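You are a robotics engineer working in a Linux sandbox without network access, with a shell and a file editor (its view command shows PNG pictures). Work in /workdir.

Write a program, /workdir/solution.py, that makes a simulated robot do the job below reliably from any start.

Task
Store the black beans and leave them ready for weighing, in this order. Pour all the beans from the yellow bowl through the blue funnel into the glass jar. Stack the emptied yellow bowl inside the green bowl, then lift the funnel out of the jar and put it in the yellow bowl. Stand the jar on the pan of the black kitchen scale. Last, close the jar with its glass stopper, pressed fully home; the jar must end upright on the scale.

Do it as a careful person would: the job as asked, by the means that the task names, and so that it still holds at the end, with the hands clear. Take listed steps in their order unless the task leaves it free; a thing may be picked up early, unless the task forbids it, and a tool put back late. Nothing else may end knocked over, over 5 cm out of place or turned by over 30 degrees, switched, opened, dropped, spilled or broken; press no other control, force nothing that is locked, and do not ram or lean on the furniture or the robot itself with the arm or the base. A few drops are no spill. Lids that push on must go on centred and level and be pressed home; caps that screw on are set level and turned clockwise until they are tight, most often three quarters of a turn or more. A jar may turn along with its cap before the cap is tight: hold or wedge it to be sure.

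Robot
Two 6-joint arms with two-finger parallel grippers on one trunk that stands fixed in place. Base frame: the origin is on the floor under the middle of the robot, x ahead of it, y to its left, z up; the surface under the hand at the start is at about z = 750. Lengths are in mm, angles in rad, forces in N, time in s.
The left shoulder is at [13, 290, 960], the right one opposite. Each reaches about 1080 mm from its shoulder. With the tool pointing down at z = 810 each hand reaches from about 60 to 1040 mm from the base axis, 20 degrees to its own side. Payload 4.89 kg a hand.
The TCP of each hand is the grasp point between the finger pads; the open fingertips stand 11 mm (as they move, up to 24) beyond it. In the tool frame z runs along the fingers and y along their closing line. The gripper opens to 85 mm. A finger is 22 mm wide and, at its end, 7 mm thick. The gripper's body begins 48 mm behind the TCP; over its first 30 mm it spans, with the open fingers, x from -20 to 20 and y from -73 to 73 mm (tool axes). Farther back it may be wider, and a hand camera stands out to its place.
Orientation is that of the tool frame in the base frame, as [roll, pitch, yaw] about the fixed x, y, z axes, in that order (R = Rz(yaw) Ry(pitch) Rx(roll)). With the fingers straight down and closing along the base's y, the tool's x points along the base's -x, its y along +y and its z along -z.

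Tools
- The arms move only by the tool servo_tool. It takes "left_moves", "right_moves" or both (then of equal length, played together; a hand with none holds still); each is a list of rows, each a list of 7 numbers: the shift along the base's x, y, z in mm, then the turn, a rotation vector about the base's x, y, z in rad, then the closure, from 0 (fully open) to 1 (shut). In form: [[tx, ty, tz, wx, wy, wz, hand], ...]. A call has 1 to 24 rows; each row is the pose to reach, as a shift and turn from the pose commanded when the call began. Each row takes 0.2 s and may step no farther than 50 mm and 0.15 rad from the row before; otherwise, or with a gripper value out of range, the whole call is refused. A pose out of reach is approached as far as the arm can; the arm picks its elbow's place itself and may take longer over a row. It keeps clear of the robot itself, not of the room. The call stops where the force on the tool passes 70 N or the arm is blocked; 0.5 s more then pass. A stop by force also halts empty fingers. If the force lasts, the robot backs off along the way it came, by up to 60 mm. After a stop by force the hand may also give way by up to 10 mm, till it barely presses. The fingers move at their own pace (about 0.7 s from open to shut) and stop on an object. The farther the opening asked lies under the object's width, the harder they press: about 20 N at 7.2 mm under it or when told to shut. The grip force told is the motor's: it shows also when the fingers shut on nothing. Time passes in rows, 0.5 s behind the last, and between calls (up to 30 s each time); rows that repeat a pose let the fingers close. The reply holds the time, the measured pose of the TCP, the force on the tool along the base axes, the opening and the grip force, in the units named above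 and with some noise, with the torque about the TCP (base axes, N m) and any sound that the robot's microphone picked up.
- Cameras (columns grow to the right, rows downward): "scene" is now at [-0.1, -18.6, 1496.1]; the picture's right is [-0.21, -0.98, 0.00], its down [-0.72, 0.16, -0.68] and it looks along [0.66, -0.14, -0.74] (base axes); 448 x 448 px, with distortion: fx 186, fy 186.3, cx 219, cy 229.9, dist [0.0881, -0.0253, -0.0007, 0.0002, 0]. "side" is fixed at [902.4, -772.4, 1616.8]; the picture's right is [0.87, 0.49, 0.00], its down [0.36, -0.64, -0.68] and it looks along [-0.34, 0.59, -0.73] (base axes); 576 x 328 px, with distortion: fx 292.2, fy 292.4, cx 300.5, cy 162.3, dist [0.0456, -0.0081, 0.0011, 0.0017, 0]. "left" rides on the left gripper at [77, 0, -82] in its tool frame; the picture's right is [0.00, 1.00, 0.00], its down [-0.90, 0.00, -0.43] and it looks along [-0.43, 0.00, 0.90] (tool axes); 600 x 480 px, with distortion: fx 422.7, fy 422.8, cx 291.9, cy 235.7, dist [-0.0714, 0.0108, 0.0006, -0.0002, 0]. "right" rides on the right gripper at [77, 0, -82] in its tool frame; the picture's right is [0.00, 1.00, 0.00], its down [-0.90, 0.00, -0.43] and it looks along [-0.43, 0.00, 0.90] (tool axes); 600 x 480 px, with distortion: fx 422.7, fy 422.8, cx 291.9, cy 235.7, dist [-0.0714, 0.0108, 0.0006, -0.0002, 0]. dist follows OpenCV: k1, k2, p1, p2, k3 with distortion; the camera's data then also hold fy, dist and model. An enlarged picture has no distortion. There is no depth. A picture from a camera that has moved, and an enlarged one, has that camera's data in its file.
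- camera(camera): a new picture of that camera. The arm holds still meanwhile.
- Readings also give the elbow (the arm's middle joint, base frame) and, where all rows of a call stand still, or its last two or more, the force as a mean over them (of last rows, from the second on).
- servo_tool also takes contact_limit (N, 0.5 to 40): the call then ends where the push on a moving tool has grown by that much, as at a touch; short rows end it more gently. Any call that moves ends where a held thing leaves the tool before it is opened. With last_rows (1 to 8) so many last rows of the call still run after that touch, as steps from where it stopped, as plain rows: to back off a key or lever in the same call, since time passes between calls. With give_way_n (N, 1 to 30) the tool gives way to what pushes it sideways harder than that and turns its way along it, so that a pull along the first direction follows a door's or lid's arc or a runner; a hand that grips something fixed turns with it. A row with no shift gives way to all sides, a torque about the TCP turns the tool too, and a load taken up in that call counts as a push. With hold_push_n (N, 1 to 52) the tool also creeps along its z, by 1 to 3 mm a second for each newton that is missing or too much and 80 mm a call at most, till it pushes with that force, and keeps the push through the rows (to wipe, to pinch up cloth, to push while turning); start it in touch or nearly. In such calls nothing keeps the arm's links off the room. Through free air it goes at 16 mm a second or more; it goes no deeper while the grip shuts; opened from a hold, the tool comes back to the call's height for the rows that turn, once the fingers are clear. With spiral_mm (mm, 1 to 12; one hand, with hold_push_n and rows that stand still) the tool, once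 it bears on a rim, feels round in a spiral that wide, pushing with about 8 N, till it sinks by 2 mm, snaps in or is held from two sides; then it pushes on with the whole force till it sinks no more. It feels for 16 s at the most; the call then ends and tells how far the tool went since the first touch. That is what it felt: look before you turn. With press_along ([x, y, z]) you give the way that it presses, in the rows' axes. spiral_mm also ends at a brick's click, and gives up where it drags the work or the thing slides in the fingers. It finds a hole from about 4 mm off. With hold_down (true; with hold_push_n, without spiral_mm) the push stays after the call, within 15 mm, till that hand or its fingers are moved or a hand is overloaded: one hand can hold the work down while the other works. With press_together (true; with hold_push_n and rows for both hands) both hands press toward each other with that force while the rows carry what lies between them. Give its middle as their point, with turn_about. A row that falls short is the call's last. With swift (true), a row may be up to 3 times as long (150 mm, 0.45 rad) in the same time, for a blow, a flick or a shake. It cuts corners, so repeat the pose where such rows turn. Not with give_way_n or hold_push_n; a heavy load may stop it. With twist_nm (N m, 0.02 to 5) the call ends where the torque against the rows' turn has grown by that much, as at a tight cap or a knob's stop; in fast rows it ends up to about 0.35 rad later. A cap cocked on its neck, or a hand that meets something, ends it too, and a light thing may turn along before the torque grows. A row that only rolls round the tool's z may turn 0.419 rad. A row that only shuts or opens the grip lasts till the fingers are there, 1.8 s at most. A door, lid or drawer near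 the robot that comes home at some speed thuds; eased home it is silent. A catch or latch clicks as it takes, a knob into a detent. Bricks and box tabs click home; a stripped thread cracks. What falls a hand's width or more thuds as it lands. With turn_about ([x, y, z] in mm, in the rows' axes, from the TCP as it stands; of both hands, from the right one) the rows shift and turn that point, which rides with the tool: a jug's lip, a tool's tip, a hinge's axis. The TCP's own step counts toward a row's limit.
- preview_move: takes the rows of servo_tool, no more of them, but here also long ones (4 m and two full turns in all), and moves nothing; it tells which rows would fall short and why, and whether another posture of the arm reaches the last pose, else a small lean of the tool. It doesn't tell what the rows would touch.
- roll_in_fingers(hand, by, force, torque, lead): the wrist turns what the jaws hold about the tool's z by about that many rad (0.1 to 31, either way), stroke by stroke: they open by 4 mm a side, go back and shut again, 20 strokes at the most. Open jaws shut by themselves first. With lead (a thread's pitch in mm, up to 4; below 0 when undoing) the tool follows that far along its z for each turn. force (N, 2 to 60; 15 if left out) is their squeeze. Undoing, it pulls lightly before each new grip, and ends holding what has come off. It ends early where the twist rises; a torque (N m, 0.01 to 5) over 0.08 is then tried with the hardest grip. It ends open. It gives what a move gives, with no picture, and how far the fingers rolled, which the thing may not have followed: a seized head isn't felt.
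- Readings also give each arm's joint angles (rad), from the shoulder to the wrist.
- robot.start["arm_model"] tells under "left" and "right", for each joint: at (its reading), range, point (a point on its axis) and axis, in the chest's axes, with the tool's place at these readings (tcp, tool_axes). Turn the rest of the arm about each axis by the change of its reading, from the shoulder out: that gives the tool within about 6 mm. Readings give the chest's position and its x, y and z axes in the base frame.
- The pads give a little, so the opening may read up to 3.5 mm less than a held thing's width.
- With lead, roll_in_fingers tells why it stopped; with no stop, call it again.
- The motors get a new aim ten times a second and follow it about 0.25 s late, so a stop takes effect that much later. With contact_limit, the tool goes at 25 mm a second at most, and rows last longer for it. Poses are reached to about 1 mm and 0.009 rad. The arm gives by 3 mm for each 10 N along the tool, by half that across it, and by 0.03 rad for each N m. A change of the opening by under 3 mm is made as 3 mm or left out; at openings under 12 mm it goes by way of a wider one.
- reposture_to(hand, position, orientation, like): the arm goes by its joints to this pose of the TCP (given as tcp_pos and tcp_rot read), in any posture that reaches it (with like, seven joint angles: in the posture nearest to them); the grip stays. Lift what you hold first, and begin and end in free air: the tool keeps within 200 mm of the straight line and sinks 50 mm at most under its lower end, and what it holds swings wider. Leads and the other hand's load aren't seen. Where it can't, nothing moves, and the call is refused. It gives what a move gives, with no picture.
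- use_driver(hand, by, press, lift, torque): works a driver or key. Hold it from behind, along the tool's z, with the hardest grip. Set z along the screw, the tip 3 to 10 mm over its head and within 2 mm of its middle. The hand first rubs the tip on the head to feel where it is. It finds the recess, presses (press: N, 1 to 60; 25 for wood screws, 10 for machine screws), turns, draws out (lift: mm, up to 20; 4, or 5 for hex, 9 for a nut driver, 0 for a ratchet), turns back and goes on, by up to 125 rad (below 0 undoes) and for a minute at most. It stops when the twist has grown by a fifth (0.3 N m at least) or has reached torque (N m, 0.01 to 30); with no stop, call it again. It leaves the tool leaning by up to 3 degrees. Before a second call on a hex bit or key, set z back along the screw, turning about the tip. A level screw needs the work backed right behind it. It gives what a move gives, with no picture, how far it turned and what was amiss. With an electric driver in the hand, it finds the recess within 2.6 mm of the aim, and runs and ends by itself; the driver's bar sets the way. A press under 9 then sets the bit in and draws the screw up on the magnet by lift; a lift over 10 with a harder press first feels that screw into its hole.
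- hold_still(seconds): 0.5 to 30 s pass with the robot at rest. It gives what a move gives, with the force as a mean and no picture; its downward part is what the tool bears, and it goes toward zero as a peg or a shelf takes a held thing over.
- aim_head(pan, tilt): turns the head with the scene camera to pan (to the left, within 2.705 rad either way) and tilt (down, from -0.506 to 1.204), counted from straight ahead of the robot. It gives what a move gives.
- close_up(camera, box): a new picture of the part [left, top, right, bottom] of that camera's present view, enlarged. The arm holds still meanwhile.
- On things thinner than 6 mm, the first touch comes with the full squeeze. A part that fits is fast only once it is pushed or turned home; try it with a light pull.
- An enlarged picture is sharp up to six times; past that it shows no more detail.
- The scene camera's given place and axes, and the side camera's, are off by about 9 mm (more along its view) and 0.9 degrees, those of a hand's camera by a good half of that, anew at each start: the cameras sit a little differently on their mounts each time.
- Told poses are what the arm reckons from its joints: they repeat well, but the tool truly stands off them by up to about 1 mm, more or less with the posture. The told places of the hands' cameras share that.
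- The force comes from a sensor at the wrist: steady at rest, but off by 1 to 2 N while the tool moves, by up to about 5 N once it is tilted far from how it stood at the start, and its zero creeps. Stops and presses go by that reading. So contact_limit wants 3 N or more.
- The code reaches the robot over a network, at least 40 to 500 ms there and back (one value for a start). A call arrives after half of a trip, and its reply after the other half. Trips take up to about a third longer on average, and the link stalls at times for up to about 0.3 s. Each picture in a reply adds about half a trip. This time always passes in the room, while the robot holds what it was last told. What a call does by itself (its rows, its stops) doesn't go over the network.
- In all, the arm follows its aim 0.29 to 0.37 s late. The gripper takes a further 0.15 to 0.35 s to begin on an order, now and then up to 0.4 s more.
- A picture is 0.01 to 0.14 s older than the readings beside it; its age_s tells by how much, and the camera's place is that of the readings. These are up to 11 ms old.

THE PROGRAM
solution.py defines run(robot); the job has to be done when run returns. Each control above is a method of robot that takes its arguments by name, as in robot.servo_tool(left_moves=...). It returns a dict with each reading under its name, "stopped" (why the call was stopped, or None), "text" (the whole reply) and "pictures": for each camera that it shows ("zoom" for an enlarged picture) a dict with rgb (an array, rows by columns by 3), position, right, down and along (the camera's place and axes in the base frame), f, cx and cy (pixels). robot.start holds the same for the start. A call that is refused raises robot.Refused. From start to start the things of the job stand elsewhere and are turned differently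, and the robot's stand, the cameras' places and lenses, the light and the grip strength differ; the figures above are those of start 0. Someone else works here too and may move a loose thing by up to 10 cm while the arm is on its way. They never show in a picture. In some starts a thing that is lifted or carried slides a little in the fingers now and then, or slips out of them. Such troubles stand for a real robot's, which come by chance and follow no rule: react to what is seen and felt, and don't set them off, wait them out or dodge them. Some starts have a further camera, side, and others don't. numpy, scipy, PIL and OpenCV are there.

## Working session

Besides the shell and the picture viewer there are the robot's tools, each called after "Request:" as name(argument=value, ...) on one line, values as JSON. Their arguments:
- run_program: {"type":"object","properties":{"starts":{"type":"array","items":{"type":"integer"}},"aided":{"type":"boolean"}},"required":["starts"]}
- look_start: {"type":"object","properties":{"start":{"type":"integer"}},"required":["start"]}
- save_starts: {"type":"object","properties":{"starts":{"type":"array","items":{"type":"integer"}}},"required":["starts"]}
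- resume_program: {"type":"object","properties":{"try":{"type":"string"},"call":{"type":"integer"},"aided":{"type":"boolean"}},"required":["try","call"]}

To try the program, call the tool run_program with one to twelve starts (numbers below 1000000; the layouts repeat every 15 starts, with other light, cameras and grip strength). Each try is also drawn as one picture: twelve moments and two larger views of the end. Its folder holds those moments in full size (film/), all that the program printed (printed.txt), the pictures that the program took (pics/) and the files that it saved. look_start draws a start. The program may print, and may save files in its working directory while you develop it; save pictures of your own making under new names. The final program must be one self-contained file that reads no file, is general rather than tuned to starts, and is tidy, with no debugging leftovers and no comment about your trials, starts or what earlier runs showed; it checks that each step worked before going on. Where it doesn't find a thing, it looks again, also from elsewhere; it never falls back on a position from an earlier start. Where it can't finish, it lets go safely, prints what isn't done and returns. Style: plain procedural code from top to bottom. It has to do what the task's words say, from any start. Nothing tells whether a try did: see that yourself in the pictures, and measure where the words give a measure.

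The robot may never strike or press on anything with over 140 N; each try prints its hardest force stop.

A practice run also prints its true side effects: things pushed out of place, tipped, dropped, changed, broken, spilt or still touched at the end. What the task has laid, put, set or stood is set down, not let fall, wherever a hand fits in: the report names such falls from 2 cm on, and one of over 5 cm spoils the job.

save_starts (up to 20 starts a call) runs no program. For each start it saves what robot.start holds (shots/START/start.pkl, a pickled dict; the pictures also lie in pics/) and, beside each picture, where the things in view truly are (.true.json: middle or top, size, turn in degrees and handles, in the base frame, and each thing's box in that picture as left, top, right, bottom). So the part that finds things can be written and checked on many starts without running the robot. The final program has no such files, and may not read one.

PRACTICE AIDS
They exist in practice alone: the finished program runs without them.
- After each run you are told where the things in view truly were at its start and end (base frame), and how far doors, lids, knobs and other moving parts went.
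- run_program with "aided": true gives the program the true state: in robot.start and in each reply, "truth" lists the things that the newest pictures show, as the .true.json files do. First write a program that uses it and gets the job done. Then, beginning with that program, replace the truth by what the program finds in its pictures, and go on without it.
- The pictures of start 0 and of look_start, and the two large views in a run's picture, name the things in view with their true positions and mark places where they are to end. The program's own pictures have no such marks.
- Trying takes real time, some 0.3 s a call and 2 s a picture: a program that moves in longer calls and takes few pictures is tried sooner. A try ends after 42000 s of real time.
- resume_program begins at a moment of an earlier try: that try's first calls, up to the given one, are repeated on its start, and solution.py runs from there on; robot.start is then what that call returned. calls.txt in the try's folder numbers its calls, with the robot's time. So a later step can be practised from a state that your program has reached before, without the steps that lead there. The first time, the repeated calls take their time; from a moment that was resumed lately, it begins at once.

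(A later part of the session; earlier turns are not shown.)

View /workdir/v/a.png

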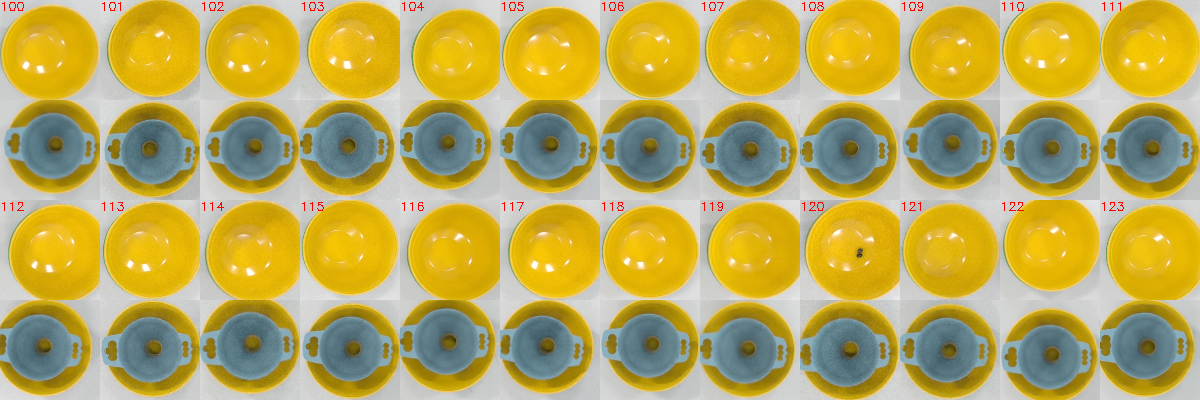

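```bash
cd /workdir; wc -l src/*.py solution.py; cat build.sh; cat src/a_head.py; cat src/f_steps.py
```

```text
   123 src/a_head.py
   143 src/b_motion.py
   208 src/c_vision.py
    69 src/d2_glass.py
    68 src/d_things.py
    75 src/dev.py
   128 src/e_search.py
   534 src/f_steps.py
  1273 solution.py
  2621 total
cat src/a_head.py src/b_motion.py src/c_vision.py src/d_things.py $(ls src/d2_glass.py 2>/dev/null) src/e_search.py src/f_steps.py > core.py
if [ "$1" = final ]; then cp core.py solution.py; else cat core.py src/dev.py > solution.py; fi
python3 -c "import solution"
"""Pour the beans into the jar, stack bowls and funnel, stand the jar on the scale and stopper it.

Lengths are in mm, angles in rad, forces in N; places are in the robot's base frame.
"""
import itertools

import cv2
import numpy as np
from scipy.optimize import least_squares
from scipy.spatial.transform import Rotation

UP = np.array([0.0, 0.0, 1.0])
FINGERS_DOWN = np.diag([-1.0, 1.0, -1.0])
DEG = np.pi / 180
OPEN = 85.0
CAMERA_PLACE = np.array([77.0, 0.0, -82.0])     # in the tool frame
CAMERA_AXIS = np.array([-0.43, 0.0, 0.903])
CAMERA_DIP = 64.55 * DEG                        # of its axis, with the fingers straight down
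JOINTS = [0, 1, 3, 4, 5, 6]                     # the entries of the arm model that turn

TABLE = 750.0
TRAVEL = TABLE + 250                            # empty fingers pass over everything at this height
BOWL_RADIUS, BOWL_HEIGHT, NESTED_RISE = 68.0, 58.0, 10.0
FUNNEL_RADIUS, FUNNEL_HEIGHT, FUNNEL_TOP = 43.5, 72.0, TABLE + 142
JAR_RADIUS, JAR_HEIGHT, LIP_RADIUS = 56.0, 112.0, 40.5
STOPPER_RADIUS, STOPPER_HEIGHT, KNOB_RADIUS, PLUG_DEPTH = 41.5, 44.0, 25.3, 14.0
SCALE_SIZE, SCALE_TOP, PAN_OFFSET = (220.0, 170.0), TABLE + 18, 18.0

# Convex outlines of the coloured things: (radius, height) from the middle of the rim.
BOWL_OUTLINE = np.array([(67.3, 0.5), (68.5, -1), (68, -3.2), (59.9, -20), (55.9, -28), (51.5, -36),
                         (46.3, -43), (41, -49), (33.7, -53), (24, -58)])
FUNNEL_OUTLINE = np.array([(43.5, 0), (39.5, -25)])
FUNNEL_WITH_SPOUT = np.vstack([FUNNEL_OUTLINE, (11, -FUNNEL_HEIGHT)])
OUTLINE = {"yellow": BOWL_OUTLINE, "green": BOWL_OUTLINE, "blue": FUNNEL_OUTLINE}

# Rings that show on the glass things: (radius, height from the middle of the top, weight).
GLASS_RINGS = {"jar": ((39.7, -2, 0.55), (36.5, -15.5, 0.45)), "stopper": ((24.5, -2.5, 0.5), (42.0, -26.0, 0.5))}

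NAMES = {"yellow": "yellow bowl", "green": "green bowl", "blue": "upright funnel", "funnel": "funnel",
         "jar": "jar", "stopper": "stopper", "scale": "scale"}
LOOK_FROM = {"yellow": (280, 86), "green": (280, 86), "blue": (220, 86), "funnel": (290, 86), "jar": (210, 62),
             "stopper": (235, 58), "scale": (420, 86)}      # distance, and dip in degrees

# The hand as balls (x, y, z, radius) in the tool frame: fingers, links, camera, connector, body.
HAND_BALLS = np.array([(0, 20, 12, 14), (0, -20, 12, 14), (0, 26, -15, 16), (0, -26, -15, 16), (0, 45, -55, 24),
                       (0, -45, -55, 24), (77, 0, -90, 23), (-42, 0, -90, 22), (0, 0, -110, 42), (0, 0, -165, 42)])

BOWL_TRAVEL = FUNNEL_TOP + BOWL_HEIGHT + 15     # height of the carried bowl's rim
FUNNEL_TRAVEL = FUNNEL_TOP + 62                 # and of the carried funnel's
JAR_GRIP, STOPPER_GRIP = 5.0, 2.0               # from the top down to the TCP

# The way of the pouring lip: the bowl's tilt in degrees, the lip's setback from the funnel's middle, its height there.
LIP_PATH = np.array([(0, 15, 74), (15, 15, 59), (30, 15, 41), (45, 15, 24), (55, 15, 14), (68, 15, 4.5), (80, 9, -1.5),
                     (90, 9, -3.5), (112, 9, -4)])
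POUR_TILTS = np.r_[30, 50, 55:70:3, 70:100:1.5, 100:113:2.5] * DEG

state = {}      # the robot, its last reply, the grip orders, the corrections of the camera mounts
places = {}     # where each thing was last seen
heights = {}    # how high each thing's top stands by now


class GiveUp(Exception):
    """A step cannot be finished."""


# ---------------------------------------------------------------- geometry

def turn(vector):
    return cv2.Rodrigues(np.array(vector, float))[0]


def turn_vector(matrix):
    return Rotation.from_matrix(matrix).as_rotvec()


def about_x(angle):
    return turn([angle, 0, 0])


def about_y(angle):
    return turn([0, angle, 0])


def about_z(angle):
    return turn([0, 0, angle])


def unit(vector):
    return vector / np.maximum(np.linalg.norm(vector, axis=-1, keepdims=True), 1e-9)


def angle_between(a, b):
    return float(np.arccos(np.clip(unit(a) @ unit(b), -1, 1)))


def turn_onto(a, b):
    """The smallest turn that takes direction a to direction b."""
    return turn(unit(np.cross(a, b)) * angle_between(a, b))


def wrap(angle):
    return (angle + np.pi) % (2 * np.pi) - np.pi


def at_height(point, z):
    return np.array([point[0], point[1], z], float)


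def apart(a, b):
    """Distance along the table."""
    return float(np.hypot(a[0] - b[0], a[1] - b[1]))


def heading(angle):
    return np.array([np.cos(angle), np.sin(angle), 0.0])


# The grip on the bowl, in a frame at the middle of its rim with the pouring lip along x: a pinch on the
# wall at the side, leaning 20 degrees with the wall and 35 degrees back so that the wrist stays high in the pour.
BOWL_GRIP_PLACE = np.array([0.0, 66.0, 3.0])
BOWL_GRIP_AXES = about_x(-20 * DEG) @ FINGERS_DOWN @ about_y(-35 * DEG)


# ---------------------------------------------------------------- room for the hand

def room(points, radii, skip):
    """The least gap between some balls and the things on the table, apart from those to skip."""
    gaps = [30.0]
    for name, radius, top in (("blue", 66, 0), ("jar", JAR_RADIUS, 0), ("green", BOWL_RADIUS, 0),
                              ("yellow", BOWL_RADIUS, 0), ("stopper", STOPPER_RADIUS, 5)):
        if name in places and name not in skip:
            outside = np.linalg.norm(points[:, :2] - places[name][:2], axis=1) - radius
            above = points[:, 2] - places[name][2] - top
            gap = np.hypot(np.maximum(outside, 0), np.maximum(above, 0)) + np.minimum(np.maximum(outside, above), 0)
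            gaps.append(np.min(gap - radii))
    return min(gaps)


def best_grip(hand, candidates, back, skip):
    """Of (cost, position, axes) grips, the reachable one with the most room for the least cost."""
    rated = []
    for cost, position, axes in candidates:
        way = [position - axes[:, 2] * back * part + UP * lift for part, lift in ((0, 0), (0.5, 0), (1, 0), (1, 60))]
        balls, radii = HAND_BALLS[:, :3] @ axes.T, HAND_BALLS[:, 3]
        gap = min(room(point + balls, radii, skip) for point in way)
        if np.min(position[2] + balls[:, 2] - radii) > TABLE + 4:
            rated.append((cost - gap, gap, position, axes))
    for _, gap, position, axes in sorted(rated, key=lambda entry: entry[0]):
        if gap > 2 and can_reach(hand, (position - axes[:, 2] * back + 60 * UP, axes), (position, axes)):
            return position, axes
    raise GiveUp("the hand has no room for its grip")


def withdraw(hand, distance):
    shift(hand, -tool_pose(hand)[1][:, 2] * distance, step=12)


def grip(hand):
    """Shut the fingers, noting where the thing was taken. Returns their opening."""
    state["taken"][hand] = tool_pose(hand)
    return set_opening(hand, 0)


def put_back(hand):
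    """Set what a hand holds down where it was taken."""
    position, axes = state["taken"][hand]
    move(hand, at_height(tool_pose(hand)[0], TRAVEL), step=15)
    move(hand, at_height(position, TRAVEL), axes, step=25)
    move(hand, position + 25 * UP, step=15, contact_limit=8)
    move(hand, position - 5 * UP, step=3, contact_limit=4)
    set_opening(hand, reading(hand, "grip_width") + 16)
    withdraw(hand, 60)


def rim_seen(colour, centre, axis):
    """Where the right camera shows a rim that is expected at centre; None if it has gone from there."""
    view = look("right")
    normals = tangent_planes(view, colour, colour_patches(view, colour))
    seen, _, share = fit_body([(view, normals)], OUTLINE[colour], centre, axis)
    return seen if share > 0.15 and apart(seen, centre) < 15 else None


def pinch_rim(colour, centre, axis, position, axes, width):
    """Close in on a rim, watching that it stays put, and pinch it. Returns the hold, or None."""
    travel("right", position - axes[:, 2] * 60, axes)
    set_opening("right", width)
    seen = rim_seen(colour, centre, axis)
    if seen is None:
        return None
    if move("right", position + seen - centre, axes, contact_limit=4):
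        lying = axis[2] < 0.9       # too little of a lying thing's rim shows from here
        if (lying or rim_seen(colour, seen, axis) is not None) and 1.5 < grip("right") < 12:
            return axes.T @ (centre - position), axes.T @ axis
    set_opening("right", width)
    withdraw("right", 50)
    return None


def carry(hand, hold, centre, axis, axes, step=25.0, turn_step=0.12, **options):
    return move(hand, *pose_for(hold, centre, axis, axes), step, turn_step, hold[0], **options)


def held_centre(hand, hold):
    position, axes = tool_pose(hand)
    return position + axes @ hold[0]


def pinches():
    return holds("right", 1.5, 12)


# ---------------------------------------------------------------- the yellow bowl

def bowl_grips(centre, liked_yaw):
    return [(3 * abs(wrap(yaw - liked_yaw)), centre + about_z(yaw) @ BOWL_GRIP_PLACE, about_z(yaw) @ BOWL_GRIP_AXES)
            for yaw in np.arange(24) * 15 * DEG]


def bowl_hold(hold, left_view):
    """The right hand's hold on the bowl as both hands' cameras see it now; None if the bowl is lost."""
    if not pinches():
        return None
    return see_held("right", "yellow", hold, [left_view, look("right")]) or hold


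def take_bowl():
    """Pinch the yellow bowl's rim and lift the bowl above everything else. Returns the hold."""
    for _ in range(6):
        centre = locate("right", "yellow")
        grips = bowl_grips(centre, bearing("right", centre) + 70 * DEG)
        position, axes = best_grip("right", grips, 60, ["yellow"])
        hold = pinch_rim("yellow", centre, UP, position, axes, 30)
        if hold is None:
            continue
        away = unit(at_height(centre - places["blue"], 0)) * (apart(centre, places["blue"]) < 150)
        state["taken"]["right"] = position + 20 * away, axes
        if shift("right", 8 * away + 8 * UP, step=5) and shift("right", 12 * away + 12 * UP, step=8) and pinches():
            if carry("right", hold, at_height(held_centre("right", hold), BOWL_TRAVEL), UP, axes, 20) and pinches():
                return hold
        if pinches():
            raise GiveUp("the yellow bowl could not be lifted")
    raise GiveUp("the yellow bowl could not be gripped")


def pour_target(direction, tilt, back=0.0, rock=0.0):
    """Centre, axis and tool axes for the bowl, tilted with its lip in the funnel's mouth and rocked about the lip."""
    frame = about_z(direction) @ about_y(tilt) @ about_z(rock)
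    setback, height = (np.interp(tilt / DEG, LIP_PATH[:, 0], LIP_PATH[:, column]) + back for column in (1, 2))
    lip = places["blue"] - setback * heading(direction) + height * UP
    return lip - frame[:, 0] * BOWL_RADIUS, frame[:, 2], frame @ BOWL_GRIP_AXES


def pour_direction(hold):
    for last, offset in itertools.product((114, 102), (104, 98, 110, 92, 116, 86)):
        direction = bearing("right", places["blue"]) + offset * DEG
        tilts = np.array([0, 30, 60, 90, last]) * DEG
        if can_reach("right", *(pose_for(hold, *pour_target(direction, tilt)) for tilt in tilts)):
            return direction
    raise GiveUp("the funnel is out of reach for pouring")


def funnel_stays(view):
    normals = tangent_planes(view, "blue", colour_patches(view, "blue"))
    return confirmed(view, normals, FUNNEL_OUTLINE, places["blue"], slack=2.0) > 0.27


def beans_seen(view, centre):
    """Whether dark spots show inside the yellow bowl; the finger on its rim is not counted."""
    spots = 0
    for contour in colour_patches(view, "yellow")[:1]:
        inside = cv2.drawContours(np.zeros(view["image"].shape[:2], np.uint8), [contour], -1, 1, cv2.FILLED)
        dark = cv2.GaussianBlur(view["image"][..., 0], (0, 0), 0.8) < 0.33
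        spots = np.sum(dark & (cv2.erode(inside, np.ones((7, 7), np.uint8)) > 0))
    return spots * (np.linalg.norm(centre - view["position"]) / view["lens"][0, 0]) ** 2 > 10


def tilt_bowl(hold, direction):
    """Tilt the bowl over the funnel and back. Returns the hold and whether the bowl is empty.

    The bowl is rocked from side to side meanwhile, so that the beans trickle and do not come in heaps.
    """
    for index, tilt in enumerate(POUR_TILTS):
        if tilt > 95 * DEG and not can_reach("right", pose_for(hold, *pour_target(direction, tilt))):
            break
        rock = 0 if index < 2 else 6 * DEG * (-1) ** index
        carry("right", hold, *pour_target(direction, tilt, rock=rock), 15, 0.075 if rock else 0.04)
        if index < 2 or index % 3 == 1:
            view = look("left")
            hold = bowl_hold(hold, view)
            if hold is None:
                return None, False
            if tilt < 65 * DEG and not funnel_stays(view):
                break
    for back in np.array([80, 50]) * DEG:
        carry("right", hold, *pour_target(direction, min(back, tilt), 8), 20, 0.1)
    empty = tilt > 95 * DEG and not beans_seen(look("left"), held_centre("right", hold))
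    for back in np.array([25, 0]) * DEG:
        carry("right", hold, *pour_target(direction, back, 8), 25, 0.1)
    return hold if pinches() else None, empty


def pour_beans():
    """Pour the beans through the funnel. Returns the hold on the emptied bowl, if it is still held."""
    hold = None
    for _ in range(6):
        if hold is None:
            park("left")
            locate("right", "blue")
            hold = take_bowl()
        direction = pour_direction(hold)
        carry("right", hold, *pour_target(direction, 0))
        watch("left", places["blue"], direction + np.array([135, 147, 160]) * DEG)
        view = look("left")
        hold = bowl_hold(hold, view)
        if hold is None:
            continue
        if not funnel_stays(view):
            shift("right", [0, -240, 0], step=25)
            locate("left", "blue")
            park("left")
            continue
        hold, empty = tilt_bowl(hold, direction)
        if empty:
            park("left")
            return hold
        if hold and angle_between(hold[1], BOWL_GRIP_AXES[2]) > 5 * DEG:      # it has slid: take it anew
            park("left")
            put_back("right")
            hold = None
    raise GiveUp("the bowl could not be emptied")


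def lower_into_green(hold):
    """Carry the yellow bowl over the green one, lower it until the finger nears the rim, and let go."""
    for _ in range(5):
        green = places["green"]
        carry("right", hold, at_height(held_centre("right", hold), BOWL_TRAVEL), UP, tool_pose("right")[1])
        _, axes = best_grip("right", bowl_grips(green + 20 * UP, bearing("right", green) + 70 * DEG), 60,
                            ["yellow", "green"])
        carry("right", hold, at_height(green, BOWL_TRAVEL), UP, axes)
        watch("left", green + 40 * UP, bearing("left", green) + np.array([-25, -10, 5]) * DEG)
        for rise in (90, 55):
            view = look("left")
            hold, seen = bowl_hold(hold, view), find(view, "green")
            if hold is None:
                return
            if seen is None or apart(seen, green) > 8:
                break
            carry("right", hold, seen + rise * UP, UP, axes, 15)
        else:
            places["green"] = seen
            lean = axes @ BOWL_GRIP_AXES.T @ about_x(5 * DEG)[:, 2]
            carry("right", hold, seen + 20 * UP, lean, axes, 8, contact_limit=4)
            set_opening("right", 16)
            withdraw("right", 60)
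            return
        park("left")
        if seen is None:
            put_back("right")
            locate("right", "green")
            return
        places["green"] = seen
    raise GiveUp("the green bowl could not be reached")


def nested():
    """Whether the yellow bowl is seen sitting in the green one."""
    park("left")
    set_opening("right", OPEN)
    found = find_coloured(sight("right", places["green"], 290, 68 * DEG), "yellow", TABLE + BOWL_HEIGHT, free=True)
    if not found:
        return False
    places["yellow"] = found[0]
    rise = found[0][2] - TABLE - BOWL_HEIGHT
    return apart(found[0], places["green"]) < 15 and 4 < rise < NESTED_RISE + 9 and found[1][2] > np.cos(15 * DEG)


def stack_bowls(hold):
    for _ in range(4):
        lower_into_green(hold or take_bowl())
        if nested():
            heights["yellow"] = places["yellow"][2]
            return
        hold = None
    raise GiveUp("the yellow bowl does not sit in the green one")


# ---------------------------------------------------------------- the funnel

def funnel_pose():
    """The middle of the funnel's rim, its axis and the direction of its tabs: in the jar, or where it has fallen."""
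    for _ in range(3):
        middle = locate("right", "funnel")
        if middle[2] > TABLE + JAR_HEIGHT:
            places["blue"] = middle
            centre = locate("right", "blue")
            return centre, UP, funnel_tabs(state["view"], centre, UP)
        views = [state["view"], sight("right", middle, 330, 62 * DEG, 90 * DEG)]
        pose = fit_funnel(views, middle)
        if pose:
            frontal = max(views, key=lambda view: pose[1] @ unit(view["position"] - pose[0]))
            return *pose, funnel_tabs(frontal, *pose)
    raise GiveUp("the way the funnel lies could not be made out")


def take_funnel(centre, axis, tabs):
    """Pinch the funnel's rim between its tabs and lift it clear of the jar. Returns the hold, or None."""
    places["blue"] = places["funnel"] = centre
    grips = []
    for side in np.r_[45:136:15, -135:-44:15] * DEG:
        outward = turn(axis * side) @ tabs
        frame = np.array([outward, np.cross(axis, outward), axis]).T
        for lean, flip in itertools.product((0, 25, -25, 45, -45), (90, -90)):
            axes = frame @ about_y(6 * DEG) @ about_x(lean * DEG) @ about_z(flip * DEG) @ FINGERS_DOWN
            cost = 20 * abs(np.cos(side)) + 3 * (outward @ heading(bearing("right", centre))) + 90 * (1 + axes[2, 2])
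            grips.append((cost, centre + frame @ [FUNNEL_RADIUS - 1, 0, 5 - abs(lean) / 9], axes))
    skip = ["blue"]
    if centre[2] > TABLE + JAR_HEIGHT:
        places["jar"] = at_height(centre, TABLE + JAR_HEIGHT)
        skip.append("jar")
    hold = pinch_rim("blue", centre, axis, *best_grip("right", grips, 60, skip), 26)
    if hold:
        shift("right", (FUNNEL_TRAVEL - centre[2]) * UP, step=10)
    return hold if pinches() else None


def lower_into_yellow(hold, sure):
    """Carry the funnel over the stacked bowls, lower it until it touches, and let go.

    The funnel may hide the bowls; unless their place is sure from a second look, it is then put back.
    """
    for _ in range(5):
        bowl, here = places["yellow"], held_centre("right", hold)
        carry("right", hold, at_height(here, FUNNEL_TRAVEL), UP, tool_pose("right")[1])
        grips = [(8 * abs(yaw), *pose_for(hold, bowl + 25 * UP, UP, about_z(yaw) @ tool_pose("right")[1]))
                 for yaw in np.arange(-5, 7) * 30 * DEG]
        _, axes = best_grip("right", grips, 40, ["yellow", "green", "blue"])
        for centre in (at_height(bowl, FUNNEL_TRAVEL), bowl + (FUNNEL_HEIGHT + 25) * UP):
            if not pinches():
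                return
            carry("right", hold, centre, UP, axes)
            places["funnel"] = held_centre("right", hold)
        found = find_coloured(look("right"), "yellow", bowl[2], least=0.25)
        if not found and not sure:
            put_back("right")
            places["funnel"] = places["blue"]
            return
        places["yellow"] = found[0] if found else bowl
        if apart(places["yellow"], bowl) < 12:
            floor = places["yellow"] - (BOWL_HEIGHT - 5) * UP
            carry("right", hold, floor + (FUNNEL_HEIGHT + 30) * UP, UP, axes, 12)
            carry("right", hold, floor + (FUNNEL_HEIGHT - 8) * UP, UP, axes, 3, contact_limit=3)
            set_opening("right", 22)
            withdraw("right", 60)
            return
    raise GiveUp("the yellow bowl could not be reached")


def funnel_in_bowl():
    """Whether the funnel is seen inside the yellow bowl's rim."""
    set_opening("right", OPEN)
    view = sight("right", places["yellow"], 330)
    found = find_coloured(view, "yellow", heights["yellow"], least=0.25)
    bowl = found[0] if found else places["yellow"]
    for patch in colour_patches(view, "blue")[:1]:
        if cv2.contourArea(patch) > 1500 and apart(on_plane(view, patch, heights["yellow"]).mean(0), bowl) < 45:
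            places["yellow"] = places["green"] = bowl
            places["blue"] = bowl + 25 * UP
            return True
    return False


def move_funnel():
    places["funnel"] = places["blue"]
    for attempt in range(6):
        hold = take_funnel(*funnel_pose())
        if hold:
            lower_into_yellow(hold, attempt > 0)
        if funnel_in_bowl():
            return
        locate("right", "yellow")
    raise GiveUp("the funnel is not in the yellow bowl")


# ---------------------------------------------------------------- the jar

def grip_glass(hand, name, depth, radius):
    """Come down on a glass thing, watching that it stays put, and grip it across its top."""
    top = locate(hand, name)
    grips = [(4 * abs(wrap(yaw)), top - depth * UP, about_z(yaw) @ FINGERS_DOWN) for yaw in np.arange(12) * 30 * DEG]
    _, axes = best_grip(hand, grips, 60, [name])
    travel(hand, top + 48 * UP, axes)
    seen = find(look(hand), name)
    if seen is None or apart(seen, top) > 6:
        return False
    if move(hand, seen - depth * UP, axes, contact_limit=4) and abs(grip(hand) - 2 * radius) < 4:
        return True
    set_opening(hand, OPEN)
    withdraw(hand, 50)
    return False


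def grip_crosswise(hand, radius):
    """Grip a standing round thing again a quarter turn on, which slides it into the very middle of the hand."""
    position, axes = tool_pose(hand)
    set_opening(hand, 2 * radius + 12)
    for yaw in np.array([90, -90]) * DEG:
        if can_reach(hand, (position, about_z(yaw / 2) @ axes), (position, about_z(yaw) @ axes)):
            move(hand, position, about_z(yaw) @ axes)
            break
    return abs(grip(hand) - 2 * radius) < 4


def holds_jar():
    return holds("right", 2 * LIP_RADIUS - 8, 2 * LIP_RADIUS + 3)


def lower_onto_scale():
    """Carry the jar over the pan and lower it until it touches. False if it does not end there."""
    start, touch, sure = tool_pose("right")[0], JAR_HEIGHT - JAR_GRIP, False
    for _ in range(4):
        pan = places["scale"]
        way = np.linspace(at_height(start, SCALE_TOP + 20), at_height(pan, SCALE_TOP + 20), 30)
        level = (SCALE_TOP + 22 if room(way, JAR_RADIUS, ["jar"]) > 12 else TABLE + 115) + touch
        for point, step in ((at_height(start, level), 8), (at_height(pan, level), 20), (pan + (touch + 22) * UP, 10)):
            move("right", point, step=step)
            if not holds_jar():
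                return False
        watch("left", pan, bearing("left", pan) + np.array([-45, -30, -15]) * DEG)
        seen = find_scale(look("left"), least=0.25)
        park("left")
        if sure or (seen is not None and apart(seen, pan) < 10):
            move("right", pan + (touch - 10) * UP, step=3, contact_limit=4)
            return holds_jar() and -6 < tool_pose("right")[0][2] - SCALE_TOP - touch < 12
        move("right", at_height(pan, level), step=10)
        move("right", at_height(start, level), step=20)
        sure = apart(locate("left", "scale"), pan) < 10
        park("left")
    raise GiveUp("the scale could not be reached")


def move_jar():
    """Stand the jar on the pan; its place there is then known from the hand that centred it."""
    for _ in range(5):
        park("left")
        locate("right", "scale")
        if not grip_glass("right", "jar", JAR_GRIP, LIP_RADIUS):
            continue
        standing = lower_onto_scale()
        places["jar"] = at_height(tool_pose("right")[0], SCALE_TOP + JAR_HEIGHT)
        if standing:
            set_opening("right", OPEN)
            move("right", places["jar"] - JAR_GRIP * UP, contact_limit=4)
            standing = grip_crosswise("right", LIP_RADIUS)
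        elif holds_jar():
            put_back("right")
        set_opening("right", OPEN)
        withdraw("right", 50)
        if standing:
            park("right")
            return
    raise GiveUp("the jar does not stand on the scale")


# ---------------------------------------------------------------- the stopper

def holds_stopper():
    return holds("left", 2 * KNOB_RADIUS - 6, 2 * KNOB_RADIUS + 4)


def press(force, rows=10, **options):
    servo("left", np.zeros((rows, 6)), hold_push_n=force, **options)


def snapped():
    return any("snap" in sound for sound in state["heard"])


def load():
    """The weight that the left hand bears."""
    return -state["robot"].hold_still(seconds=1.0)["left_wrist_force"][2]


def seat_stopper():
    """Lower the held stopper into the jar's mouth and press it home. False if it is not fast then."""
    on_lip = places["jar"] + (STOPPER_HEIGHT - STOPPER_GRIP) * UP
    home = on_lip - PLUG_DEPTH * UP
    if not move("left", on_lip + 30 * UP, step=25) or not move("left", on_lip + 9 * UP, step=7):
        return False
    state["heard"].clear()
    own_weight = load()
    move("left", home - 3 * UP, step=2, contact_limit=6)
    if holds_stopper() and tool_pose("left")[0][2] > home[2] + 8:
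        press(10, spiral_mm=5)
    for force in (15, 30, 50):
        if holds_stopper() and not snapped() and abs(tool_pose("left")[0][2] - home[2]) < 8:
            press(force)
    if not holds_stopper():
        return False
    press(2, 8)
    if snapped():
        return True

    # No snap was heard: a light pull tells whether the jar comes along.
    shift("left", 5 * UP, step=1)
    fast = load() > own_weight + 2.2
    if fast:
        shift("left", -5 * UP, step=1)
    return fast


def close_jar():
    sure = False
    for _ in range(6):
        if not grip_glass("left", "stopper", STOPPER_GRIP, KNOB_RADIUS) or not grip_crosswise("left", KNOB_RADIUS):
            continue
        lip, (position, axes) = places["jar"], tool_pose("left")
        move("left", at_height(position, lip[2] + 75), step=12)
        if holds_stopper():
            move("left", lip + 145 * UP - 46 * axes[:, 0], step=25)
        if not holds_stopper():
            continue
        seen = find(look("left"), "jar")
        if (sure or (seen is not None and apart(seen, lip) < 6)) and seat_stopper():
            set_opening("left", OPEN)
            withdraw("left", 50)
            return
        if holds_stopper():
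            put_back("left")
            move_jar()
            sure = True
    raise GiveUp("the stopper is not pressed home")


# ---------------------------------------------------------------- the job

def run(robot):
    state.update(robot=robot, reply=robot.start, closure={"left": 0.0, "right": 0.0}, taken={}, heard=[],
                 mount={"left": np.zeros(6), "right": np.zeros(6)})
    places.clear()
    heights.update(yellow=TABLE + BOWL_HEIGHT, green=TABLE + BOWL_HEIGHT, blue=FUNNEL_TOP)
    to_do = ["pour the beans", "stack the bowls", "put the funnel in the bowl", "stand the jar on the scale",
             "close the jar"]
    try:
        survey()
        hold = pour_beans()
        to_do.pop(0)
        stack_bowls(hold)
        for step in (move_funnel, move_jar, close_jar):
            to_do.pop(0)
            step()
    except (GiveUp, robot.Refused) as trouble:
        print(f"Not done: {', '.join(to_do)} ({trouble}).")
    for hand in ("left", "right"):
        if state["closure"][hand] == 1 and holds(hand, 1.5, OPEN):
            put_back(hand)
        park(hand)
```

```bash
cd /workdir; ls runs | tail -15; ls runs/036_start120 runs/036_start120/pics | head -120; cat t29.py; cat t28.py; cat src/c_vision.py
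```

```text
033_start104
034_start106
035_start109
036_start112
036_start113
036_start114
036_start115
036_start116
036_start117
036_start118
036_start119
036_start120
036_start121
036_start122
036_start123
runs/036_start120:
calls.txt
film
film.png
pics
printed.txt
solution.py

runs/036_start120/pics:
000_left.json
000_left.png
000_right.json
000_right.png
000_scene.json
000_scene.png
000_side.json
000_side.png
003_zoom.json
003_zoom.png
004_zoom.json
004_zoom.png
008_left.json
008_left.png
010_left.json
010_left.png
012_left.json
012_left.png
015_left.json
015_left.png
017_left.json
017_left.png
020_left.json
020_left.png
022_left.json
022_left.png
026_right.json
026_right.png
029_right.json
029_right.png
031_right.json
031_right.png
034_right.json
034_right.png
036_right.json
036_right.png
040_right.json
040_right.png
042_right.json
042_right.png
045_right.json
045_right.png
047_right.json
047_right.png
050_right.json
050_right.png
052_right.json
052_right.png
059_right.json
059_right.png
061_right.json
061_right.png
070_left.json
070_left.png
071_right.json
071_right.png
074_left.json
074_left.png
075_right.json
075_right.png
077_left.json
077_left.png
078_right.json
078_right.png
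083_left.json
083_left.png
084_right.json
084_right.png
089_left.json
089_left.png
090_right.json
090_right.png
095_left.json
095_left.png
096_right.json
096_right.png
100_left.json
100_left.png
101_right.json
101_right.png
106_left.json
106_left.png
107_right.json
107_right.png
112_left.json
112_left.png
113_right.json
113_right.png
118_left.json
118_left.png
119_right.json
119_right.png
123_left.json
123_left.png
124_right.json
124_right.png
129_left.json
129_left.png
130_right.json
130_right.png
135_left.json
135_left.png
136_right.json
136_right.png
140_left.json
140_left.png
149_left.json
149_left.png
150_right.json
150_right.png
152_left.json
from core import *
import glob,json,sys
def views(dn,h):
    for f in sorted(glob.glob(dn+f'/pics/*_{h}.png')):
        p=json.load(open(f[:-3]+'json')); p['rgb']=cv2.imread(f)[...,::-1].copy()
        for k in ('position','right','down','along'): p[k]=np.array(p[k],float)
        yield f,as_view(p)
A=[];B=[]
for dn in [d for r in sys.argv[1:] for d in sorted(glob.glob(f'runs/{int(r):03d}_*'))]:
    s=int(dn.split('start')[1]); T=json.load(open(sorted(glob.glob(f'shots/{s%15}/**/*scene*.true.json',recursive=True))[0]))
    T=T if isinstance(T,list) else T.get('things',T)
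    g=np.array([t for t in T if t['name']=='green bowl'][0]['top'],float); g[2]=800
    jar=np.array([t for t in T if t['name']=='glass jar'][0]['centre'],float)
    best=np.zeros((100,100,3),np.uint8); fun=best.copy(); low=0; near={'yellow':0,'jar':0}
    for f,v in views(dn,'right'):
        p,_,seen=plan_view(v,g,74,1.495); p=p[:100,:100]
        y=colour_mask(p,'yellow')[25:75,25:75].mean(); b=colour_mask(p,'blue')[25:75,25:75].mean()
        im=np.clip(p[...,::-1]**0.7*220,0,255).astype(np.uint8).copy()
        if seen.mean()>0.98 and y>0.8 and b==0 and v['position'][2]>1040: best=im
        if seen.mean()>0.98 and b>0.5 and y<0.4 and v['position'][2]>1100 and not fun.any(): fun=im
    n=sum(1 for f,v in views(dn,'left') if apart(on_plane(v,[[300,240]],892)[0],jar)<25 and abs(v['axes'][2,2]+0.743)<0.06)
    m=len(glob.glob(dn+'/pics/*_right.png')),len(glob.glob(dn+'/pics/*_left.png'))
    print(s,'pour views',n,'pics',m,end=' | ')
    cv2.putText(best,str(s),(0,10),0,0.4,(0,0,255),1); A.append(best); B.append(fun)
cv2.imwrite('v/a.png',np.vstack([np.hstack(X[i:i+12]) for i in range(0,len(A),12) for X in (A,B)]))
from core import *
import glob,json,sys
from t25 import blobs
from multiprocessing import Pool
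def one(dn):
    s=int(dn.split('start')[1]); T=json.load(open(sorted(glob.glob(f'shots/{s%15}/**/*scene*.true.json',recursive=True))[0]))
    T=T if isinstance(T,list) else T.get('things',T)
    jar=np.array([t for t in T if t['name']=='glass jar'][0]['centre'],float); jar[2]=752
    seen=[]
    for f in sorted(glob.glob(dn+'/pics/*_right.png')+glob.glob(dn+'/pics/*_left.png'))[18:]:
        p=json.load(open(f[:-3]+'json')); p['rgb']=cv2.imread(f)[...,::-1].copy()
        for k in ('position','right','down','along'): p[k]=np.array(p[k],float)
        v=as_view(p)
        for b in blobs(v,jar):
            hit=[x for x in seen if apart(b,x[0])<16]
            c=project(v,b+jar).astype(int); crop=cv2.getRectSubPix(p['rgb'][...,::-1].copy(),(60,60),(float(c[0]),float(c[1])))
            if hit: hit[0][1]+=1; hit[0][2]=crop
            else: seen.append([b,1,crop])
    return s,[x for x in seen if x[1]>=2]
if __name__=='__main__':
    ims=[]
    for s,r in Pool(2).map(one,[d for r in sys.argv[1:] for d in sorted(glob.glob(f'runs/{int(r):03d}_*'))]):
        for b,k,c in r:
            c=cv2.resize(c,(100,100)); cv2.putText(c,f'{s} x{k}',(1,11),0,0.4,(0,0,255),1); cv2.putText(c,f'{b[0]:.0f},{b[1]:.0f}',(1,97),0,0.4,(0,0,255),1); ims.append(c)
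    while len(ims)%12 or not ims: ims.append(np.zeros((100,100,3),np.uint8))
    cv2.imwrite('v/a.png',np.vstack([np.hstack(ims[i:i+12]) for i in range(0,len(ims),12)]))
# ---------------------------------------------------------------- pictures

def as_view(picture, mount=np.zeros(6)):
    """A picture scaled so that the table is white, with its camera's place corrected by the mount."""
    pixels = picture["rgb"][::4, ::4].reshape(-1, 3).astype(float) + 1
    grey = pixels[pixels.max(1) < 1.55 * pixels.min(1)]
    white = np.median(grey[grey.mean(1) > 0.7 * np.percentile(grey.mean(1), 85)], axis=0)
    axes = np.array([picture["right"], picture["down"], picture["along"]], float).T
    lens = [[picture["f"], 0, picture["cx"]], [0, picture.get("fy", picture["f"]), picture["cy"]], [0, 0, 1]]
    return {"image": (picture["rgb"] / white).astype(np.float32), "lens": np.array(lens, float),
            "dist": np.array(picture.get("dist", np.zeros(5)), float),
            "position": picture["position"] + axes @ mount[:3], "axes": axes @ turn(mount[3:])}


def look(hand):
    return as_view(state["robot"].camera(camera=hand)["pictures"][hand], state["mount"][hand])


def project(view, points):
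    """Pixels of points; those far outside the field of view get a pixel outside the picture."""
    local = (np.asarray(points, float) - view["position"]) @ view["axes"]
    depth = np.maximum(local[..., 2], 1e-3)
    x, y = local[..., 0] / depth, local[..., 1] / depth
    k1, k2, p1, p2, _ = view["dist"]
    r2 = np.minimum(x * x + y * y, 3.0)
    gain = 1 + k1 * r2 + k2 * r2 * r2
    x, y = x * gain + 2 * p1 * x * y + p2 * (r2 + 2 * x * x), y * gain + p1 * (r2 + 2 * y * y) + 2 * p2 * x * y
    lens = view["lens"]
    return np.clip(np.stack([lens[0, 0] * x + lens[0, 2], lens[1, 1] * y + lens[1, 2]], -1), -1e4, 1e4)


def rays(view, pixels):
    flat = cv2.undistortPoints(np.array(pixels, float).reshape(-1, 1, 2), view["lens"], view["dist"])[:, 0]
    return unit(np.c_[flat, np.ones(len(flat))] @ view["axes"].T)


def on_plane(view, pixels, z):
    directions = rays(view, pixels)
    return view["position"] + directions * ((z - view["position"][2]) / np.minimum(directions[:, 2:], -0.02))


def sample(image, pixels):
    pixels = pixels.astype(np.float32)
    return cv2.remap(image, pixels[..., 0], pixels[..., 1], cv2.INTER_LINEAR, borderMode=cv2.BORDER_REPLICATE)


def in_picture(view, pixels, border=0):
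    size = view["image"].shape[1::-1]
    return ((pixels >= border) & (pixels <= np.array(size) - 1 - border)).all(-1)


def plan_view(view, centre, half, pitch):
    """The picture as seen from above on the level plane through centre (rows along x, columns along y)."""
    steps = np.arange(-half, half + pitch / 2, pitch)
    grid = centre + np.stack(np.meshgrid(steps, steps, [0.0], indexing="ij"), -1)[:, :, 0]
    pixels = project(view, grid)
    return sample(view["image"], pixels), grid, in_picture(view, pixels, 2)


# ---------------------------------------------------------------- coloured things

def colour_strength(image, colour):
    red, green, blue = np.moveaxis(image, -1, 0)
    if colour == "yellow":
        return (red + green) / 2 - blue
    return green - (red + blue) / 2 if colour == "green" else (green + blue) / 2 - red


def colour_mask(image, colour):
    red, green, blue = np.moveaxis(cv2.GaussianBlur(image, (0, 0), 1.0) + 0.02, -1, 0)
    if colour == "yellow":
        mask = (blue < 0.62 * green) & (red > 1.05 * green) & (red > 0.3)
    elif colour == "green":
        mask = (red < 0.76 * green) & (blue < 0.76 * green) & (green > 0.22)
    else:
        mask = (red < 0.85 * green) & (red < 0.8 * blue) & (blue > 0.9 * green) & (blue > red + 0.06)
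    return cv2.morphologyEx(mask.astype(np.uint8), cv2.MORPH_OPEN, np.ones((3, 3), np.uint8))


def colour_patches(view, colour):
    """The outer contours of the patches of a colour, largest first."""
    contours = cv2.findContours(colour_mask(view["image"], colour), cv2.RETR_EXTERNAL, cv2.CHAIN_APPROX_NONE)[0]
    return sorted((c[:, 0] for c in contours if len(c) >= 40), key=cv2.contourArea, reverse=True)[:6]


def tangent_planes(view, colour, contours):
    """Outward normals of the planes through the camera that touch the patches' outlines."""
    strength = cv2.GaussianBlur(colour_strength(view["image"], colour), (0, 0), 0.7)
    steps = np.linspace(-3.5, 3.5, 15)
    normals = [np.zeros((0, 3))]
    for contour in contours:
        points = contour.astype(float)
        for span in (4, 6):
            along = unit(np.roll(points, -span, 0) - np.roll(points, span, 0))
            outward = np.c_[-along[:, 1], along[:, 0]]
            across = sample(strength, points[:, None] + steps[:, None] * outward[:, None])
            inner, outer = across[:, :2].mean(1), across[:, -2:].mean(1)
            filled = np.clip((across - outer[:, None]) / np.maximum(inner - outer, 0.03)[:, None], 0, 1)
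            points = points + outward * (7 * filled.mean(1) - 3.5)[:, None]
        behind = sample(view["image"], (points + 4 * outward)[:, None])[:, 0]
        straight = np.sum(np.roll(along, 4, 0) * np.roll(along, -4, 0), 1) > 0.85
        good = straight & (inner - outer > 0.05) & (behind.max(1) > 0.42) & in_picture(view, points, 6)
        good &= np.arange(len(points)) % (1 + len(points) // 300) == 0
        if good.any():
            normals.append(unit(np.cross(rays(view, points[good]), rays(view, points[good] + along[good]))))
    return np.vstack(normals)


def overhang(normals, camera, outline, centre, axis):
    """How far a round body reaches past each tangent plane."""
    rise = normals @ axis
    reach = np.sqrt(np.maximum(1 - rise ** 2, 0))[:, None] * outline[:, 0] + rise[:, None] * outline[:, 1]
    return reach.max(1) + normals @ (centre - camera)


def confirmed(view, normals, outline, centre, axis=UP, slack=0.6):
    """The share of all directions in which a picture's tangent planes touch a round body."""
    tolerance = slack + np.linalg.norm(centre - view["position"]) / view["lens"][0, 0]
    local = normals[np.abs(overhang(normals, view["position"], outline, centre, axis)) < tolerance] @ view["axes"]
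    return np.mean(np.histogram(np.arctan2(local[:, 1], local[:, 0]), 24, (-np.pi, np.pi))[0] >= 2)


def fit_body(sights, outline, centre, axis=UP, free=False):
    """Fit a round body to (view, tangent planes) pairs: along the table only, or free in height and tilt.

    Returns its centre, its axis and the share of its outline that the best picture confirms.
    """
    frame = turn_onto(UP, axis)
    spread = np.array([30, 30, 30, 0.3, 0.3]) if free else np.array([100, 100])

    def body(values):
        values = np.r_[values * spread, 0, 0, 0]
        return centre + values[:3], frame @ unit(np.array([values[3], values[4], 1.0]))

    def errors(values):
        return np.concatenate([overhang(n, view["position"], outline, *body(values)) for view, n in sights] + [values])

    fits = []
    for scales in ((8.0, 2.5, 0.7), (0.7,)):
        values = np.zeros(len(spread))
        for scale in scales:
            values = least_squares(errors, values, loss="cauchy", f_scale=scale, max_nfev=25).x
        fits.append(values)
    centre, axis = body(min(fits, key=lambda values: np.minimum(np.abs(errors(values)), 1.5).sum()))
    return centre, axis, max(confirmed(view, normals, outline, centre, axis) for view, normals in sights)


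def find_coloured(view, colour, z, free=False, least=0.45):
    """The best match in a picture for a bowl or the funnel with its rim at height z: (centre, axis, planes)."""
    outline, best = OUTLINE[colour], None
    for contour in colour_patches(view, colour):
        footprint = on_plane(view, cv2.convexHull(contour)[:, 0], z)[:, :2].astype(np.float32)
        moments = cv2.moments(footprint)
        if not 0.25 < moments["m00"] / (np.pi * outline[0, 0] ** 2) < 3:
            continue
        guess = np.array([moments["m10"] / moments["m00"], moments["m01"] / moments["m00"], z])
        normals = tangent_planes(view, colour, [contour])
        if len(normals) < 20 or not on_table(guess):
            continue
        centre, axis, share = fit_body([(view, normals)], outline, guess, free=free)
        if share >= least:
            best, least = (centre, axis, normals), share
    return best


def on_table(point):
    return (np.abs(point[0] - 650) < 430) & (np.abs(point[1]) < 720)


def see_held(hand, colour, hold, views):
    """Measure a held thing anew: its centre and axis in the tool frame, or None if it is not seen there."""
    position, axes = tool_pose(hand)
    centre, axis = position + axes @ hold[0], axes @ hold[1]
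    sights = []
    for view in views:
        normals = tangent_planes(view, colour, colour_patches(view, colour))
        sights.append((view, normals[np.abs(overhang(normals, view["position"], OUTLINE[colour], centre, axis)) < 45]))
    centre, axis, share = fit_body(sights, OUTLINE[colour], centre, axis, free=True)
    return (axes.T @ (centre - position), axes.T @ axis) if share > 0.2 else None


def fit_mount(sights):
    """The correction of a hand camera's mount that makes (view, colour, centre, planes) sightings agree.

    Returns it with the share of edge points that agree, taken over the worst sighting of the yellow bowl.
    """
    colours = sorted({colour for _, colour, _, _ in sights})
    guesses = {c: np.median([centre for _, colour, centre, _ in sights if colour == c], axis=0) for c in colours}
    spread = np.array([6, 6, 11, 0.012, 0.012, 0.012])

    def errors(values):
        mount, parts = values[:6] * spread, []
        for view, colour, _, normals in sights:
            own = values[6 + 3 * colours.index(colour):][:3]
            centre = guesses[colour] + [10 * own[0], 10 * own[1], 0]
            camera = view["position"] + view["axes"] @ mount[:3]
            turned = normals @ view["axes"] @ turn(mount[3:]).T @ view["axes"].T
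            pixel = np.linalg.norm(centre - camera) / view["lens"][0, 0]
            parts.append(overhang(turned, camera, OUTLINE[colour], centre, UP) / pixel + own[2])
        return parts

    values = np.zeros(6 + 3 * len(colours))
    for scale in (8.0, 2.0, 0.7):
        values = least_squares(lambda v: np.concatenate(errors(v) + [v]), values, loss="cauchy", f_scale=scale).x
    shares = [np.mean(np.abs(part) < 2) for part, entry in zip(errors(values), sights) if entry[1] == "yellow"]
    return values[:6] * spread, min(shares, default=0.0)
```

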